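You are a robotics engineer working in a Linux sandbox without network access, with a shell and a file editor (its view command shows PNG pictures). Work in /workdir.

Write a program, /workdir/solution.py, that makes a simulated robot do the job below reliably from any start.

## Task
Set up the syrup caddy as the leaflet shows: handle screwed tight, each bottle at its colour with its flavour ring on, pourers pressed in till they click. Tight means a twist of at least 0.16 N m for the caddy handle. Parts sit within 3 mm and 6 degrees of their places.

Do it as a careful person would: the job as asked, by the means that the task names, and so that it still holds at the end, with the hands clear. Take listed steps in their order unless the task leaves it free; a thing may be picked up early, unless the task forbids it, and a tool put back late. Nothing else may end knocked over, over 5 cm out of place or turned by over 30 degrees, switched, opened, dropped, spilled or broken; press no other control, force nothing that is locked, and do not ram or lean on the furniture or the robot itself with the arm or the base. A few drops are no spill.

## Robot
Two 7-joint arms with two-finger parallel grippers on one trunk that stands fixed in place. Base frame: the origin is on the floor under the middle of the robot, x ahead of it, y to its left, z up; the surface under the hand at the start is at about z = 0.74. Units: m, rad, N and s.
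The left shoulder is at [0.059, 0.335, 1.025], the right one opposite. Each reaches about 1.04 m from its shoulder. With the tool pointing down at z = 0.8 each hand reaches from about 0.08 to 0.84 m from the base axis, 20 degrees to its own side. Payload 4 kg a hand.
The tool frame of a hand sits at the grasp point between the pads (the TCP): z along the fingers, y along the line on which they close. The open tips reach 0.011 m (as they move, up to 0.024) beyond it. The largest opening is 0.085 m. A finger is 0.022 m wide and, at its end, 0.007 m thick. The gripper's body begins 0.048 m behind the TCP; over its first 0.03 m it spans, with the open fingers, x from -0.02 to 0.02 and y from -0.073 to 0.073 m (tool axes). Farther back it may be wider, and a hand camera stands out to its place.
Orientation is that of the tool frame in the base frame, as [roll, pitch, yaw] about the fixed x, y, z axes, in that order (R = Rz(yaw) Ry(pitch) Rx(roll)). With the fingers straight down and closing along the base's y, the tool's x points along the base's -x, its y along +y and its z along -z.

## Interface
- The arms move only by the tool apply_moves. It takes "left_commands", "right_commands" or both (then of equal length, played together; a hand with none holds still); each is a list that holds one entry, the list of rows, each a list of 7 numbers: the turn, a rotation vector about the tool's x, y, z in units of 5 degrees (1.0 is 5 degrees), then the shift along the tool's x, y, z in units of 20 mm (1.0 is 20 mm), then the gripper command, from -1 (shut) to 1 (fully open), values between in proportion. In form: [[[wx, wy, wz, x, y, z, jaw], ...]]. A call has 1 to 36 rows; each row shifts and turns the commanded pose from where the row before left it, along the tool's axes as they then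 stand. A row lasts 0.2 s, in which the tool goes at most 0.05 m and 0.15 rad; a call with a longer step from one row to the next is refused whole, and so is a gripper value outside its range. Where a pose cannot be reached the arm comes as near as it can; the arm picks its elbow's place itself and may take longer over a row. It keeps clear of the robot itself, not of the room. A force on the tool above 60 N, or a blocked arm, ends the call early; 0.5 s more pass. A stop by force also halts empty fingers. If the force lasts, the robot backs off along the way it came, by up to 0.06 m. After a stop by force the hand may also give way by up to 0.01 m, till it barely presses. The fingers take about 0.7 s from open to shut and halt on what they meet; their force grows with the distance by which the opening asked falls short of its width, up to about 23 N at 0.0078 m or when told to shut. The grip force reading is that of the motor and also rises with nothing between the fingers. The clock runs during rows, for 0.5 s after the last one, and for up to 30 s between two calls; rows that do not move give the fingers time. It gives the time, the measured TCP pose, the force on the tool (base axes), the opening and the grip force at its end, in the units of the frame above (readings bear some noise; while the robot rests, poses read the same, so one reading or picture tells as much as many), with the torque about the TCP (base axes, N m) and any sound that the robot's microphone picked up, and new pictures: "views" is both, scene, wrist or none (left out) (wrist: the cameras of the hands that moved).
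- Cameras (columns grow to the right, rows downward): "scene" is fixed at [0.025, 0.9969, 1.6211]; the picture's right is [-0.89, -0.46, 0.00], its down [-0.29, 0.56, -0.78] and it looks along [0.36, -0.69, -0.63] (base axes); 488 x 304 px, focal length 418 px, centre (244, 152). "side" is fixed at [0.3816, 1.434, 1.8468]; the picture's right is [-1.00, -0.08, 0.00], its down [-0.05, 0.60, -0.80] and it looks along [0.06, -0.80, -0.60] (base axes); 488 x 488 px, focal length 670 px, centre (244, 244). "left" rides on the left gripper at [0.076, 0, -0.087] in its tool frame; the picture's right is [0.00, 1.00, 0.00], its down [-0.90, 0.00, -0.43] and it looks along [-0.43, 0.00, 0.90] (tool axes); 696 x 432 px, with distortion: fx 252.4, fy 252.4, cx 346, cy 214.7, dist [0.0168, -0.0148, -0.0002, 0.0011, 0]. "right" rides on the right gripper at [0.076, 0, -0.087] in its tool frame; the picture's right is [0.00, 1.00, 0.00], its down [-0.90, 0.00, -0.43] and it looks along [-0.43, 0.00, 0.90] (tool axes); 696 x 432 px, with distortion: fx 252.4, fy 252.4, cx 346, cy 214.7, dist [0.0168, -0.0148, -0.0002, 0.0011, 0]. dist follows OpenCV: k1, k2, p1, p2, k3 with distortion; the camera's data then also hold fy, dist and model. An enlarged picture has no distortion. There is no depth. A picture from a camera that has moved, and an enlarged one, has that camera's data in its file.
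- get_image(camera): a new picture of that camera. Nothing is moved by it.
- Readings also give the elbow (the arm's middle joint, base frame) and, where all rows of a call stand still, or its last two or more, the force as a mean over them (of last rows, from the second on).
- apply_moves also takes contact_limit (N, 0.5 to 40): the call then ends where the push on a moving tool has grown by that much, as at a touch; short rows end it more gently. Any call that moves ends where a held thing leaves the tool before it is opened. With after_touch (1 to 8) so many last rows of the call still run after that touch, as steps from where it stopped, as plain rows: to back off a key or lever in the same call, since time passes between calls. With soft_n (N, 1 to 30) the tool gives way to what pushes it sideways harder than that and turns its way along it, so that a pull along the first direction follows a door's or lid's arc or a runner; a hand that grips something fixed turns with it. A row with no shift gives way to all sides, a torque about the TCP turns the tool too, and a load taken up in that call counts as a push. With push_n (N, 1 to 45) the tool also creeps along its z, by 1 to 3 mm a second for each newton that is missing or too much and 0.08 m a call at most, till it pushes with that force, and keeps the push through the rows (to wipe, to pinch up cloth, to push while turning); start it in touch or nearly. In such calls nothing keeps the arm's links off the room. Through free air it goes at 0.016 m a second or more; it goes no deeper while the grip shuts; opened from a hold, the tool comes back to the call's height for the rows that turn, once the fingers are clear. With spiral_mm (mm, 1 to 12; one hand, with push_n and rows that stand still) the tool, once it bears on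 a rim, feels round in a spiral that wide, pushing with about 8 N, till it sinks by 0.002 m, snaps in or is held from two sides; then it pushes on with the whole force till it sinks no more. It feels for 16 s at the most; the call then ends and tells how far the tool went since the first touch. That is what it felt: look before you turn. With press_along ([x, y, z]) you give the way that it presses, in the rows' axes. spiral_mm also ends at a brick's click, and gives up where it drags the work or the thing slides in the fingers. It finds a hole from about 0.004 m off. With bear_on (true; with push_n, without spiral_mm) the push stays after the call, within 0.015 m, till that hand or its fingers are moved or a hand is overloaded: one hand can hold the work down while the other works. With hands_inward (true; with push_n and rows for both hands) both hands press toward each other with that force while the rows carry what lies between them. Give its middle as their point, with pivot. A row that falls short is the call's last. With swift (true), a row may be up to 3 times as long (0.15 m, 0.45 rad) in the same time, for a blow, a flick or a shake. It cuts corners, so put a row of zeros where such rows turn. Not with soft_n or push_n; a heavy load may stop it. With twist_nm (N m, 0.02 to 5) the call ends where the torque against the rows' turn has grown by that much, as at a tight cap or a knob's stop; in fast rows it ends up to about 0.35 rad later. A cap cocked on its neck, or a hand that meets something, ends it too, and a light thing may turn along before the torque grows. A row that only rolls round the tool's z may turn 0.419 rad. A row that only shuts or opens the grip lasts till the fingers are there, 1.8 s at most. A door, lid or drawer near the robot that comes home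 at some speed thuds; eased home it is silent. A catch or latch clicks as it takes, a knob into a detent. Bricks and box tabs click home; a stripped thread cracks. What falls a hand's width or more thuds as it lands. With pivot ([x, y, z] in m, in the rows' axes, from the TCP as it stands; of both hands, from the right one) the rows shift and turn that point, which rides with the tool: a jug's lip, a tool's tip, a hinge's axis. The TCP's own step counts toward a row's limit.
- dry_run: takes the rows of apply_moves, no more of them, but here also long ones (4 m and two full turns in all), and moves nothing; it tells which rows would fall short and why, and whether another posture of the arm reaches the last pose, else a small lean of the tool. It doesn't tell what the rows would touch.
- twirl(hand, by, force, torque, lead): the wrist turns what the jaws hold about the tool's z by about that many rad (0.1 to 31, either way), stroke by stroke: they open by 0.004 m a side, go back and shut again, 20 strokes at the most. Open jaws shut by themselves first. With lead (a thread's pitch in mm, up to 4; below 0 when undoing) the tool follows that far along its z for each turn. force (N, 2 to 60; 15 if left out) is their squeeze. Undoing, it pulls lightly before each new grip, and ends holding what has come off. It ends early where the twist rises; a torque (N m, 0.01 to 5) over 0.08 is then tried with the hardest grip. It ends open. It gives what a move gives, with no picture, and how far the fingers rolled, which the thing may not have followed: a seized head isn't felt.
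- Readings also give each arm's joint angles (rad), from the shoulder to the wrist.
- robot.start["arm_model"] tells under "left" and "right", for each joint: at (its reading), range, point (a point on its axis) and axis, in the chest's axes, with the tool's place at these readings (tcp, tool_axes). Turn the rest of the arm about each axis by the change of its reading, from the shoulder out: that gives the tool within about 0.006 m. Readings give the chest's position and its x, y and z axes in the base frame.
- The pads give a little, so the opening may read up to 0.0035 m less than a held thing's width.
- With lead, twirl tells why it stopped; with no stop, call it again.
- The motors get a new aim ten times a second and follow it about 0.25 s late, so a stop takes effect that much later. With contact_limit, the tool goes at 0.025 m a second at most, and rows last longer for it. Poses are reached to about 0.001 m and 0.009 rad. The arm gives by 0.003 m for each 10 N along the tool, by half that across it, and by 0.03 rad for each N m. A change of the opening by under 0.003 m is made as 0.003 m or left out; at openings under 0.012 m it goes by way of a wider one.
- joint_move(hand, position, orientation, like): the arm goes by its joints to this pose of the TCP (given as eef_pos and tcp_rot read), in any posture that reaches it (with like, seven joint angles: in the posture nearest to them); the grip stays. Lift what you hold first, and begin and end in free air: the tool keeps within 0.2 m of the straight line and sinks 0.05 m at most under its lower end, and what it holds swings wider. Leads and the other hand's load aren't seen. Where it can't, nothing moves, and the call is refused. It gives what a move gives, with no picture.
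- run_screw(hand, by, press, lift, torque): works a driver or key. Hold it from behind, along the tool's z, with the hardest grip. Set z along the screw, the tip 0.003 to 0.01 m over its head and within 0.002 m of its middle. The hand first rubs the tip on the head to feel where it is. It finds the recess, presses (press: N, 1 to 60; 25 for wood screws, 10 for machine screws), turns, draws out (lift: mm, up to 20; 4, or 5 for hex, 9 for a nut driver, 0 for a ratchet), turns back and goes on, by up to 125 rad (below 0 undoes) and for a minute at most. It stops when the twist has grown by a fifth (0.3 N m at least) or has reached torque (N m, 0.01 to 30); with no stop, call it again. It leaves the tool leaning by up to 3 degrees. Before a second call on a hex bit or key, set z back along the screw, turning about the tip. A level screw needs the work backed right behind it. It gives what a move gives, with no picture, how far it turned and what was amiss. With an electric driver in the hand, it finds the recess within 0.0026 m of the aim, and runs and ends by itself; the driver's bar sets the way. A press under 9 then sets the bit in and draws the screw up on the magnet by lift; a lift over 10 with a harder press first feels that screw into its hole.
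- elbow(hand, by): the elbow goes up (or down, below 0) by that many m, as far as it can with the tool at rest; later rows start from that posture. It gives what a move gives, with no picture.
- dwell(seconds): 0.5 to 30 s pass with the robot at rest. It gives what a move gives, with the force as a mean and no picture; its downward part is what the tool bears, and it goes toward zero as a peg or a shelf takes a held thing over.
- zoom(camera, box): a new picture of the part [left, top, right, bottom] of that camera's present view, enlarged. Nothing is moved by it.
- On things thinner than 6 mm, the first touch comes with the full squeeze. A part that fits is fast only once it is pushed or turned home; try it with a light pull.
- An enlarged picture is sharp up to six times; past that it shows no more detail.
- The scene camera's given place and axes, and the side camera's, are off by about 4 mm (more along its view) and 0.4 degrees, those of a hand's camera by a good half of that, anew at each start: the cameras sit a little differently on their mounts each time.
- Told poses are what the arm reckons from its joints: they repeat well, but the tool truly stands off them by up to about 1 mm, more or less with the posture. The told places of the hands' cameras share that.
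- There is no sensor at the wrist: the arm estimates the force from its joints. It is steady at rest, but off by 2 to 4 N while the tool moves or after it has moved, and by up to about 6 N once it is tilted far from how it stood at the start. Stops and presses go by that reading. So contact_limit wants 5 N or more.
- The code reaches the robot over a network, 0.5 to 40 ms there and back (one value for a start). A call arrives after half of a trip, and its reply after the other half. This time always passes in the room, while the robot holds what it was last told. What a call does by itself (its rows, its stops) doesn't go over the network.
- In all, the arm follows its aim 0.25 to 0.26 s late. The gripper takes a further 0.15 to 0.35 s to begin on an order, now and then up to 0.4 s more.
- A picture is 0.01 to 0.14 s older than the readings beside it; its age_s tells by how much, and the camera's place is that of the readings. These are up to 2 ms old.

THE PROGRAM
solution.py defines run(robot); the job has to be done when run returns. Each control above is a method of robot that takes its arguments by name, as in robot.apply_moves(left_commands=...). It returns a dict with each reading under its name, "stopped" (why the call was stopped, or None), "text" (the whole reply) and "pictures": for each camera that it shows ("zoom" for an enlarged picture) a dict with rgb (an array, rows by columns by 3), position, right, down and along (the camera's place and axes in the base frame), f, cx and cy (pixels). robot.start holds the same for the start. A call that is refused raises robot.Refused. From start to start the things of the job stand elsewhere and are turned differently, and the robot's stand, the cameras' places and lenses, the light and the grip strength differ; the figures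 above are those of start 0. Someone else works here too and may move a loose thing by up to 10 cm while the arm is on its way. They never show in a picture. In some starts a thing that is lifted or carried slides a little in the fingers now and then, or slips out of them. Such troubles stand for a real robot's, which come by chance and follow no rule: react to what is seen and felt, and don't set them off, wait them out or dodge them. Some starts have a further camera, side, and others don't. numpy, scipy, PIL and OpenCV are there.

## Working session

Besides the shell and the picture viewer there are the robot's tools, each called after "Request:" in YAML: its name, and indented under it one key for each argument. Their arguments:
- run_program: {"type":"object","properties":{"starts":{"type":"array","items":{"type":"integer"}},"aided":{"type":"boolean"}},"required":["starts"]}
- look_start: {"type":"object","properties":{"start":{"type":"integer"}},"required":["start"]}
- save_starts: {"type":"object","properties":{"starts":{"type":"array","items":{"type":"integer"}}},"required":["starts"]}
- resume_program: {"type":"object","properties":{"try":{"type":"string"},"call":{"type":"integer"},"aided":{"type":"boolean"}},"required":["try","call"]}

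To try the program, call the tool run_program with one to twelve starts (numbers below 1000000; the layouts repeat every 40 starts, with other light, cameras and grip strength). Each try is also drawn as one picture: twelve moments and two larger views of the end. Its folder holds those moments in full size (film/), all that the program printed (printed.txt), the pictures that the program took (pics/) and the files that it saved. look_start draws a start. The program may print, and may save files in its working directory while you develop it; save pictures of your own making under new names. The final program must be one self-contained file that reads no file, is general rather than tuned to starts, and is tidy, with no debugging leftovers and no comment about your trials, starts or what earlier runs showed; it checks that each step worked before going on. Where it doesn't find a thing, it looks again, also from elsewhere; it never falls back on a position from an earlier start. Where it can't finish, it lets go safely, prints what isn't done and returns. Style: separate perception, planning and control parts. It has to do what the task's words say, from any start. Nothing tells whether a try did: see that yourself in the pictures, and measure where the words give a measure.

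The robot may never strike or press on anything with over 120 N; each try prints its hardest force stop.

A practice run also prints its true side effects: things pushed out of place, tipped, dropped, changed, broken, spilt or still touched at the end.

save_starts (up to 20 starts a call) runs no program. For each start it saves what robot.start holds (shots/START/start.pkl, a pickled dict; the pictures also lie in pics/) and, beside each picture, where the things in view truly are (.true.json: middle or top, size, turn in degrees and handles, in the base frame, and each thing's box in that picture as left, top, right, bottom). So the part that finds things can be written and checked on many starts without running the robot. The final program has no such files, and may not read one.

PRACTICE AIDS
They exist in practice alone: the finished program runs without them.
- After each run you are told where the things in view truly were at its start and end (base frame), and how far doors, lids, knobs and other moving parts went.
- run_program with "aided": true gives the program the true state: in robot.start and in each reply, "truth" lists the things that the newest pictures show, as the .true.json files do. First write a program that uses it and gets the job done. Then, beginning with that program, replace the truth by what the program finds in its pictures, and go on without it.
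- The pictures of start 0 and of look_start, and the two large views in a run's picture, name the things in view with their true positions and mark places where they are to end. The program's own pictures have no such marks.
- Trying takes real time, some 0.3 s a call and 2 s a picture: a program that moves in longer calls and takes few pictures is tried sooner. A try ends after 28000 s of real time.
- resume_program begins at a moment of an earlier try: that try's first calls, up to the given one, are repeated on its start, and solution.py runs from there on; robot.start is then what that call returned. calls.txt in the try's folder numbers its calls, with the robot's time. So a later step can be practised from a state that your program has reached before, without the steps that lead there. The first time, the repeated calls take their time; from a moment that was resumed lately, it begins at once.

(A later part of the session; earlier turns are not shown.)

View /workdir/tmp/m.png

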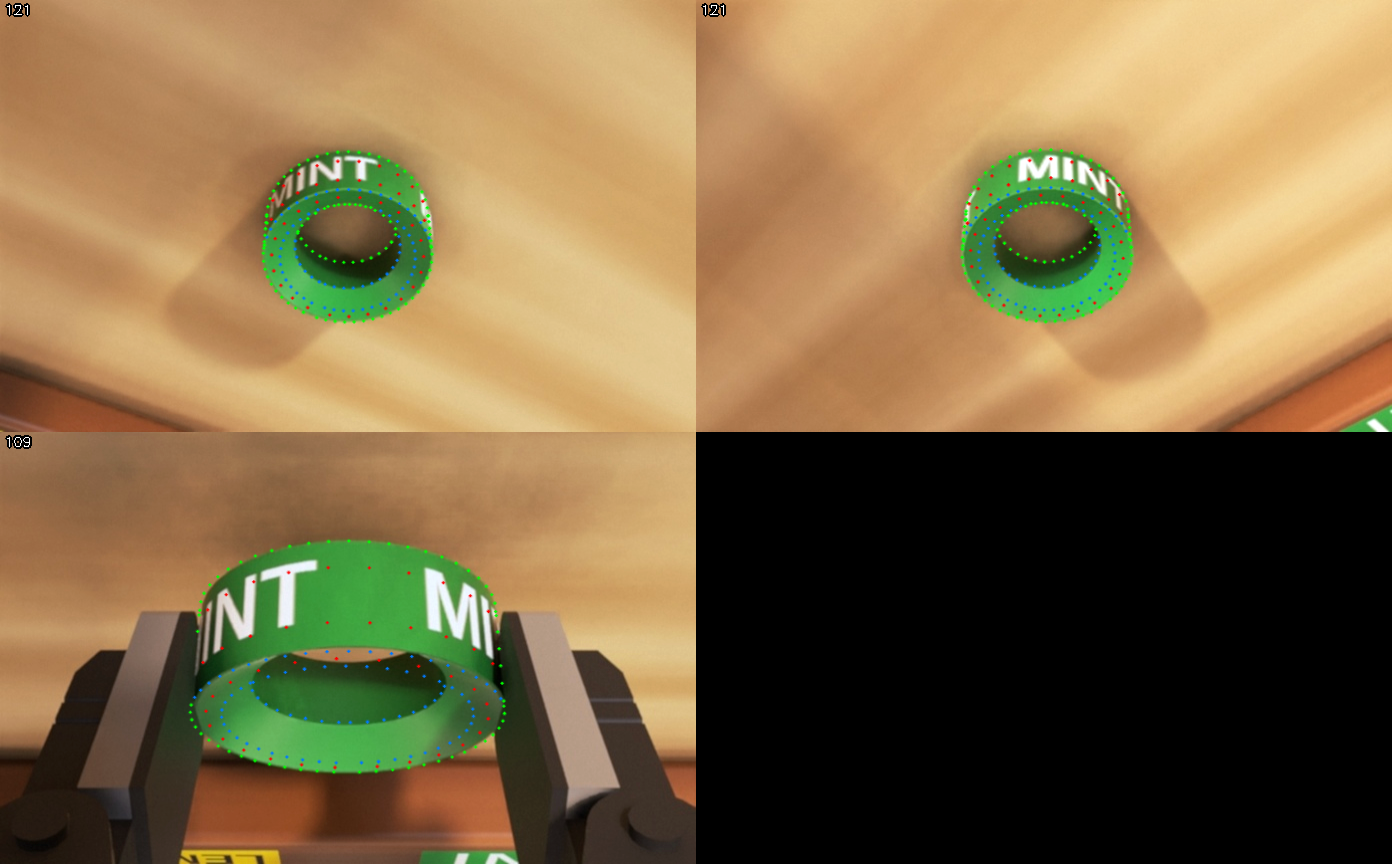

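```bash
cd /workdir; ls; wc -l src/*.py; cat src/00_head.py src/10_shapes.py src/11_things.py
```

```text
__pycache__
dev
pics
runs
shots
solution.py
src
start0
tmp
   104 src/00_head.py
   180 src/10_shapes.py
   137 src/11_things.py
   259 src/20_view.py
   224 src/21_find.py
    87 src/22_scene.py
    81 src/30_arm.py
   170 src/31_space.py
   226 src/32_plan.py
   212 src/40_hand.py
   146 src/41_scout.py
   192 src/42_handler.py
   212 src/50_job.py
  2230 total
"""Set up the syrup caddy: handle, bottles, flavour rings, pourers."""
import contextlib
import copy
import functools
import itertools
import re
from dataclasses import dataclass

import cv2
import numpy as np
from scipy.sparse.csgraph import dijkstra
from scipy.spatial.transform import Rotation


# ======================================================================================
# Geometry
# ======================================================================================

X, Y, Z = np.eye(3)
DOWN = np.diag([-1.0, 1.0, -1.0])
TABLE_Z = 0.74
rad = np.radians


def unit(v):
    v = np.asarray(v, float)
    return v / np.maximum(np.linalg.norm(v, axis=-1, keepdims=True), 1e-12)


def turn(vector):
    """Rotation matrices for rotation vectors of any leading shape."""
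    vector = np.asarray(vector, float)
    return Rotation.from_rotvec(vector.reshape(-1, 3)).as_matrix().reshape(vector.shape + (3,))


def turn_vector(matrix):
    return Rotation.from_matrix(matrix.reshape(-1, 3, 3)).as_rotvec().reshape(matrix.shape[:-1])


def about(axis, angle):
    return turn(np.asarray(angle, float)[..., None] * axis)


def frame(position=(0.0, 0.0, 0.0), axes=np.eye(3)):
    """Homogeneous transforms from positions and rotation matrices."""
    position = np.asarray(position, float)
    out = np.zeros(np.broadcast_shapes(position.shape[:-1], axes.shape[:-2]) + (4, 4))
    out[..., :3, :3], out[..., :3, 3], out[..., 3, 3] = axes, position, 1.0
    return out


def inverse(pose):
    axes = np.swapaxes(pose[..., :3, :3], -1, -2)
    return frame(-(axes @ pose[..., :3, 3:])[..., 0], axes)


def place(pose, points):
    """Points given in a frame, in that frame's parent."""
    points = np.asarray(points, float)
    if points.ndim == 1:
        return pose[..., :3, :3] @ points + pose[..., :3, 3]
    return points @ np.swapaxes(pose[..., :3, :3], -1, -2) + pose[..., None, :3, 3]


def shifted(pose, offset):
    return frame(pose[..., :3, 3] + offset, pose[..., :3, :3])


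def spun(pose, angle):
    """A pose turned about its own z."""
    return pose @ frame(axes=about(Z, angle))


def swing_to(start, end):
    """The shortest rotation that takes one direction to another."""
    axis = np.cross(start, end)
    return turn(unit(axis) * np.arctan2(np.linalg.norm(axis), np.dot(start, end)))


def wrapped(angle):
    return (angle + np.pi) % (2 * np.pi) - np.pi


def tilt_of(pose):
    return np.arccos(np.clip(pose[..., 2, 2], -1.0, 1.0))


def ramp(value, zero, one):
    return np.clip((value - zero) / (one - zero), 0, 1)


def heading_of(vector):
    return np.arctan2(vector[..., 1], vector[..., 0])


def lattice(reach, step, heights=(0.0,)):
    xs, ys = (np.arange(-int(r / step + 0.5), int(r / step + 0.5) + 1) * step for r in np.broadcast_to(reach, 2))
    return np.array(list(itertools.product(xs, ys, heights)))


def gap(a, b):
    """Distance and angle between two poses."""
    angle = np.linalg.norm(turn_vector(a[:3, :3].T @ b[:3, :3]))
    return np.linalg.norm(a[:3, 3] - b[:3, 3]), angle


class Solid:
    """A union of boxes and of (hollow) cones, each with a paint.

    A size is (half x, half y, half z, unused) for a box and (bottom radius, top radius,
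    half height, bore radius) for a cone.  A style says which outlines a block shows: "full",
    "skirt" (all but the bore's upper rim), "bore" (its rims alone), "sides" (no rims), "top"
    (sides and upper rim), "line" (one bright thin circle) or "none".
    """

    def __init__(self, frames, sizes, cones, paints, styles):
        self.frames, self.sizes = np.asarray(frames, float), np.asarray(sizes, float)
        self.cones, self.paints, self.styles = np.asarray(cones), np.asarray(paints), np.asarray(styles)
        self.fields = self.frames, self.sizes, self.cones, self.paints, self.styles
        self.centres = self.frames[:, :3, 3]
        self.bounds = np.linalg.norm(self.sizes[:, :3], axis=1)

    @staticmethod
    def union(solids):
        return Solid(*(np.concatenate(column) for column in zip(*(s.fields for s in solids))))

    def at(self, pose):
        return Solid(pose @ self.frames, *self.fields[1:])

    def only(self, chosen):
        return Solid(*(column[chosen] for column in self.fields))

    def _local(self, points):
        return (points - self.centres[:, None]) @ self.frames[:, :3, :3]

    def _distances(self, x, y, z):
        a, b, half, bore = self.sizes.T[:, :, None]
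        cones, radius = self.cones[:, None], np.sqrt(x * x + y * y)
        wall = (a + b) / 2 + (b - a) / 2 * np.clip(z / half, -1, 1)
        u = np.where(cones, radius - wall, np.abs(x) - a)
        v = np.where(cones, bore - radius, np.abs(y) - b)
        w = np.abs(z) - half
        outside = np.sqrt(np.maximum(u, 0) ** 2 + np.maximum(v, 0) ** 2 + np.maximum(w, 0) ** 2)
        return outside + np.minimum(np.maximum(np.maximum(u, v), w), 0)

    def distances(self, points):
        """Signed distances, blocks by points."""
        return self._distances(*np.moveaxis(self._local(points), -1, 0))

    def least_gaps(self, balls, cap):
        """For sets of balls (sets, balls, x y z radius): how near each set comes, up to a cap."""
        half = np.where(self.cones[:, None], self.sizes[:, :2].max(1, keepdims=True), self.sizes[:, :2])
        extents = (np.abs(self.frames[:, :3, :3]) @ np.c_[half, self.sizes[:, 2]][..., None])[..., 0]
        low, high = (self.centres - extents).min(0), (self.centres + extents).max(0)
        near = True
        for axis in range(3):
            near = near & (np.abs(balls[..., axis] - (low + high)[axis] / 2) - balls[..., 3]
                           < (high - low)[axis] / 2 + cap)
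        gaps = np.full(balls.shape[:2], cap)
        if near.any():
            gaps[near] = self.distances(balls[near][:, :3]).min(0) - balls[near][:, 3]
        return np.minimum(gaps.min(1), cap)

    def first_hits(self, eye, rays):
        """For unit rays from an eye: how far they get, and the paint that they meet."""
        if not len(self.sizes):
            return np.full(len(rays), np.inf), np.full(len(rays), "")
        ox, oy, oz = np.moveaxis(self._local(eye[None]), -1, 0)
        dx, dy, dz = np.moveaxis(rays @ self.frames[:, :3, :3] + 1e-12, -1, 0)
        a, b, half, bore = self.sizes.T[:, :, None]
        slope, reach = (b - a) / (2 * half), []
        for radius, growth, origin, step, size in (((a + b) / 2 + slope * oz, slope * dz, ox, dx, a),
                                                   (bore, 0.0, oy, dy, b)):
            p = dx * dx + dy * dy - growth * growth + 1e-15
            q = ox * dx + oy * dy - radius * growth
            root = np.sqrt(np.maximum(q * q - p * (ox * ox + oy * oy - radius * radius), 0))
            reach += [np.where(self.cones[:, None], (s * root - q) / p, (s * size - origin) / step)
                      for s in (-1, 1)]
        reach = np.array(reach + [(s * half - oz) / dz for s in (-1, 1)])
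        met = (self._distances(ox + reach * dx, oy + reach * dy, oz + reach * dz) < 1e-6) & (reach > 0)
        reach = np.where(met, reach, np.inf).min(0)
        return reach.min(0), np.where(np.isfinite(reach.min(0)), self.paints[reach.argmin(0)], "")

    def surface(self, spacing):
        """Points on the outer faces."""
        found = []
        for pose, (a, b, half, _), is_cone in zip(self.frames, self.sizes, self.cones):
            if is_cone:
                angles = np.linspace(0, 2 * np.pi, max(6, int(7 * max(a, b) / spacing)), endpoint=False)
                z, angles = (g.ravel() for g in np.meshgrid(spread(half, spacing), angles))
                radius = (a + b) / 2 + (b - a) / 2 * z / half
                points = np.c_[radius * np.cos(angles), radius * np.sin(angles), z]
            else:
                points = np.array(list(itertools.product(*(spread(s, spacing) for s in (a, b, half)))))
                points = points[np.isclose(np.abs(points), (a, b, half)).any(1)]
            found.append(place(pose, points))
        return np.concatenate(found)


def spread(half, spacing):
    return np.linspace(-half, half, max(2, int(round(2 * half / spacing)) + 1))


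def between(half, spacing):
    steps = spread(half, spacing)
    return (steps[1:] + steps[:-1]) / 2


def box(xs, ys, zs, paint, style="full"):
    corners = np.array([xs, ys, zs], float)
    return Solid([frame(corners.mean(1))], [[*np.ptp(corners, axis=1) / 2, 0]], [False], [paint], [style])


def rod(start, end, radii, paint, style="full", bore=-1.0):
    line = np.subtract(end, start)
    pose = frame(np.add(start, end) / 2, swing_to(Z, unit(line)))
    sizes = [*np.broadcast_to(radii, 2), np.linalg.norm(line) / 2, bore]
    return Solid([pose], [sizes], [True], [paint], [style])


def cone(low, high, radii, paint, style="full", bore=-1.0, at=(0.0, 0.0)):
    return rod((*at, low), (*at, high), radii, paint, style, bore)


EDGE, LINE, FILL = range(3)


class Model:
    """The shape of a thing, the paint by which it is told, and samples of its looks."""

    def __init__(self, kind, blocks, tone, spacing, middle=0.0):
        self.kind, self.tone, self.solid = kind, tone, Solid.union(blocks)
        self.middle, self.skin = middle * Z, self.solid.surface(2 * spacing)
        self.hull = self.solid.only(np.isin(self.solid.paints, ("syrup",), invert=True)).surface(0.008)
        self.radius = np.linalg.norm(self.skin - self.middle, axis=1).max()
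        marks, sides = [], []
        for index, (pose, size, is_cone, paint, style) in enumerate(zip(*self.solid.fields)):
            sample = self._cone_marks if is_cone else self._box_marks
            marks += [(*place(pose, point), *pose[:3, :3] @ way, index, role)
                      for point, way, role in sample(size, style, spacing, paint == tone)]
            if is_cone and style in ("full", "skirt", "top", "sides"):
                sides += [(index, z, side) for side in (-1, 1) for z in between(size[2], spacing)]
        self.marks, self.sides = np.array(marks), np.array(sides).reshape(-1, 3)

    @staticmethod
    def _cone_marks(size, style, spacing, toned):
        a, b, half, bore = size
        rims = [(b, half), (a, -half), (bore, -half), (bore, half)]
        rims = {"full": rims, "skirt": rims[:3], "bore": rims[2:], "top": rims[:1]}.get(style, [])
        circles = [(*rim, EDGE) for rim in rims] + [(a, 0.0, LINE)] * (style == "line")
        if toned and style in ("full", "skirt", "sides"):
            circles += [((a + b) / 2, z, FILL) for z in between(half, 4 * spacing)]
            circles += [((r + max(bore, 0)) / 2, z, FILL) for r, z in ((a, -half), (b, half))]
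        for radius, z, role in circles:
            step = spacing * (2 if role == FILL else 1)
            for angle in np.arange(0.1, 2 * np.pi, step / radius) if radius > 0 else ():
                way = np.array([np.cos(angle), np.sin(angle), 0.0])
                yield radius * way + z * Z, np.cross(Z, way), role

    @staticmethod
    def _box_marks(size, style, spacing, _):
        for axis, u, v in itertools.product(range(3), (-1, 1), (-1, 1)):
            for along in between(size[axis], spacing) if style == "full" and size[axis] > spacing / 4 else ():
                point = np.roll([along, u * size[(axis + 1) % 3], v * size[(axis + 2) % 3]], axis)
                yield point, np.eye(3)[axis], EDGE

    def resting(self, spot, axes, level):
        """The pose with these axes that has the middle over a spot and the lowest point at a level."""
        above = -((self.skin - self.middle) @ axes[2]).min()
        return frame(np.r_[spot[:2], level + above] - axes @ self.middle, axes)

    def outline(self, eye):
        """Points, directions, blocks and roles of the samples for an eye, in the model's frame."""
        index, z, side = self.sides[:, 0].astype(int), self.sides[:, 1], self.sides[:, 2]
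        poses, (a, b, half, _) = self.solid.frames[index], self.solid.sizes[index].T
        local, slope = place(inverse(poses), eye), (b - a) / (2 * half)
        cosine = ((a + b) / 2 + slope * local[:, 2]) / (np.hypot(local[:, 0], local[:, 1]) + 1e-9)
        angle = heading_of(local) + side * np.arccos(np.clip(cosine, -1, 1))
        out = np.c_[np.cos(angle), np.sin(angle), 0 * angle]
        points = out * ((a + b) / 2 + slope * z)[:, None] + z[:, None] * Z
        points, ways = ((poses[:, :3, :3] @ v[..., None])[..., 0] for v in (points, out * slope[:, None] + Z))
        silhouettes = np.c_[points + poses[:, :3, 3], ways, index, np.full(len(index), EDGE)]
        rows = np.r_[self.marks, silhouettes[np.abs(cosine) < 1]]
        return rows[:, :3], rows[:, 3:6], rows[:, 6].astype(int), rows[:, 7].astype(int)


# ======================================================================================
# The things of the job (lengths in m; a part's frame is at its foot, z along its axis)
# ======================================================================================

FLAVOURS = ("grape", "mint", "lemon", "cherry")
CUP_PLACES = (0.096, 0.040, -0.040, -0.096)
CUP_FLOOR, CUP_RIM, STUD_TOP = 0.020, 0.044, 0.032
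BOTTLE_TOP, RING_SEAT, STEM = 0.116, 0.0825, 0.017
BOARD_TOP, BOARD_HALVES = 0.011, (0.1, 0.105)
HOLDERS = [(0.055, y) for y in (-0.081, -0.027, 0.027, 0.081)]
SPOUT = np.array([(0.0, 0.0, 0.034), (-0.0004, 0.0, 0.052), (-0.0039, 0.0, 0.0625), (-0.009, 0.0, 0.0712)])


def bottle_model(flavour):
    blocks = [cone(0.0, 0.0785, 0.022, "glass", "sides"),
              cone(0.0785, RING_SEAT, (0.022, 0.0135), "glass", "none"),
              cone(RING_SEAT, BOTTLE_TOP - 0.001, 0.0123, "glass", "sides", bore=0.0085),
              cone(BOTTLE_TOP - 0.001, BOTTLE_TOP, (0.0123, 0.0115), "glass", "top", bore=0.0085),
              cone(0.0028, 0.079, 0.0198, "syrup"),
              cone(0.066, 0.0775, 0.0218, "syrup", "none"),
              cone(0.0265, 0.0677, 0.0223, flavour, "sides"),
              cone(0.0282, 0.0292, 0.0224, flavour, "line"),
              cone(0.0650, 0.0660, 0.0224, flavour, "line")]
    return Model("bottle", blocks, flavour, 0.003, 0.0471)


def ring_model(flavour):
    """The bore widens at the underside."""
    blocks = [cone(0.0, 0.015, 0.0205, flavour, "skirt", 0.0165), cone(0.0048, 0.015, 0.0166, flavour, "bore", 0.013)]
    return Model("ring", blocks, flavour, 0.0025, 0.0075)


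def spout_end():
    """The bent part of a pourer's spout; its mouth counts double in a fit."""
    mouth = rod(SPOUT[3] - 1e-5 * unit(SPOUT[3] - SPOUT[2]), SPOUT[3], 0.0026, "steel", "top")
    return [rod(SPOUT[1], SPOUT[2], (0.0036, 0.003), "steel", "sides"),
            rod(SPOUT[2], SPOUT[3], (0.003, 0.0026), "steel", "sides"), mouth, mouth]


def pourer_model(with_end):
    body = [cone(0.0, 0.0014, (0.0063, 0.0077), "black"),
            cone(0.0014, STEM, 0.0077, "black", "sides"),
            cone(STEM, 0.0272, 0.0148, "black"),
            cone(0.0272, 0.029, (0.0148, 0.0122), "black", "sides"),
            cone(0.029, 0.034, (0.012, 0.0042), "steel"),
            rod(SPOUT[0], SPOUT[1], (0.0042, 0.0036), "steel", "sides")]
    return Model("pourer", body + spout_end() * with_end, "black", 0.002, 0.022)


def handle_model():
    """The foot counts threefold in a fit: it is small, and it is what has to meet the stud."""
    foot = cone(0.0, 0.0105, 0.011, "steel")
    blocks = [cone(0.0105, 0.015, (0.011, 0.007), "steel", "sides"),
              cone(0.015, 0.126, 0.005, "steel", "sides"),
              cone(0.126, 0.132, (0.011, 0.0155), "brown", "sides"),
              cone(0.132, 0.153, 0.0155, "brown", "sides"),
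              cone(0.153, 0.160, (0.0155, 0.011), "brown")]
    return Model("handle", [foot] * 3 + blocks, "brown", 0.003, 0.143)


def caddy_model():
    """Its frame is on the table under the stud; the labels lie toward -x."""
    blocks = [box((-0.05, 0.036), (-0.126, 0.126), (0.0, 0.0185), "wood"),
              cone(0.0185, STUD_TOP, 0.003, "steel")]
    for y in CUP_PLACES:
        blocks += [cone(0.0185, CUP_RIM, 0.0256, "steel", "none", 0.0228, (0.0, y)),
                   cone(CUP_RIM, CUP_RIM + 0.0001, 0.0248, "steel", "line", 0.0245, (0.0, y)),
                   box((-0.045, -0.030), (y - 0.0237, y + 0.0237), (0.0185, 0.0187), "label")]
    return Model("caddy", blocks, "label", 0.005, 0.03)


def board_model(with_holders):
    fittings = [cone(BOARD_TOP, 0.029, 0.0125, "tan", bore=0.0085, at=at) for at in HOLDERS]
    fittings = fittings if with_holders else [cone(BOARD_TOP, 0.025, 0.0025, "steel", "none")]
    plank = box(*np.outer(BOARD_HALVES, (-1, 1)), (0.0, BOARD_TOP), "wood")
    return Model("board", [plank] + fittings, "wood", 0.008)


def leaflet_model():
    """Its frame is at the middle of its lower edge; it leans back on a prop."""
    sheet = box((0.0, 0.002), (-0.21, 0.21), (0.0, 0.297), "white").at(frame(axes=about(Y, rad(27))))
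    return Model("leaflet", [sheet, box((0.02, 0.19), (-0.21, 0.21), (0.0, 0.03), "white", "none")], "white", 0.012)


BOTTLES = {flavour: bottle_model(flavour) for flavour in FLAVOURS}
RINGS = {flavour: ring_model(flavour) for flavour in FLAVOURS}
POURER, POURER_BODY = pourer_model(True), pourer_model(False)
SPOUT_END = Model("spout", spout_end(), "black", 0.001, 0.06)
HANDLE, CADDY, LEAFLET = handle_model(), caddy_model(), leaflet_model()
BOTTLE_BOARD, POURER_BOARD = board_model(False), board_model(True)


@dataclass(eq=False)
class Thing:
    """A thing on the table, and how well its model matched the pictures (0 to 1)."""

    model: Model
    pose: np.ndarray
    match: float = 0.0

    @property
    def solid(self):
        return self.model.solid.at(self.pose)

    @property
    def middle(self):
        return place(self.pose, self.model.middle)


# Edges of one pad of the open hand in the tool frame: start, end, and the way to the darker side.
PAD_EDGES = [((0.011, 0.0439, -0.0253), (0.011, 0.0439, 0.007), -Y),
             ((0.011, 0.049, -0.0253), (0.011, 0.049, -0.001), Y),
             ((0.011, 0.0439, -0.0263), (0.011, 0.049, -0.0263), -Z),
             ((-0.011, 0.0425, -0.0253), (-0.011, 0.0425, 0.006), X),
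             ((-0.006, 0.0425, 0.011), (0.006, 0.0425, 0.011), -Z)]


def tip_depth(opening):
    """How far the finger tips reach beyond the TCP."""
    return np.sqrt(0.05715**2 - (opening / 2 - 0.0053) ** 2) - 0.03238


def gripper_blocks(opening):
    """Pads, finger backs, links and palm, in the tool frame."""
    half, tip = opening / 2, tip_depth(opening)
    blocks = [box((-0.02, 0.02), (-0.04, 0.04), (-0.08, -0.05), "hand", "none")]
    for side in (-1, 1):
        blocks += [box((-0.011, 0.011), side * np.array([half, half + 0.007]), (tip - 0.0375, tip), "black"),
                   box((-0.008, 0.008), side * np.array([half + 0.007, half + 0.0135]),
                       (tip - 0.04, tip - 0.005), "black", "none"),
                   box((-0.0195, 0.0195), side * np.array([half, half + 0.032]),
                       (tip - 0.056, tip - 0.038), "black", "none"),
                   box((-0.0195, 0.0195), side * np.array([half, 0.06 + 0.3 * half]),
                       (-0.11, tip - 0.056), "hand", "none")]
    return blocks
```

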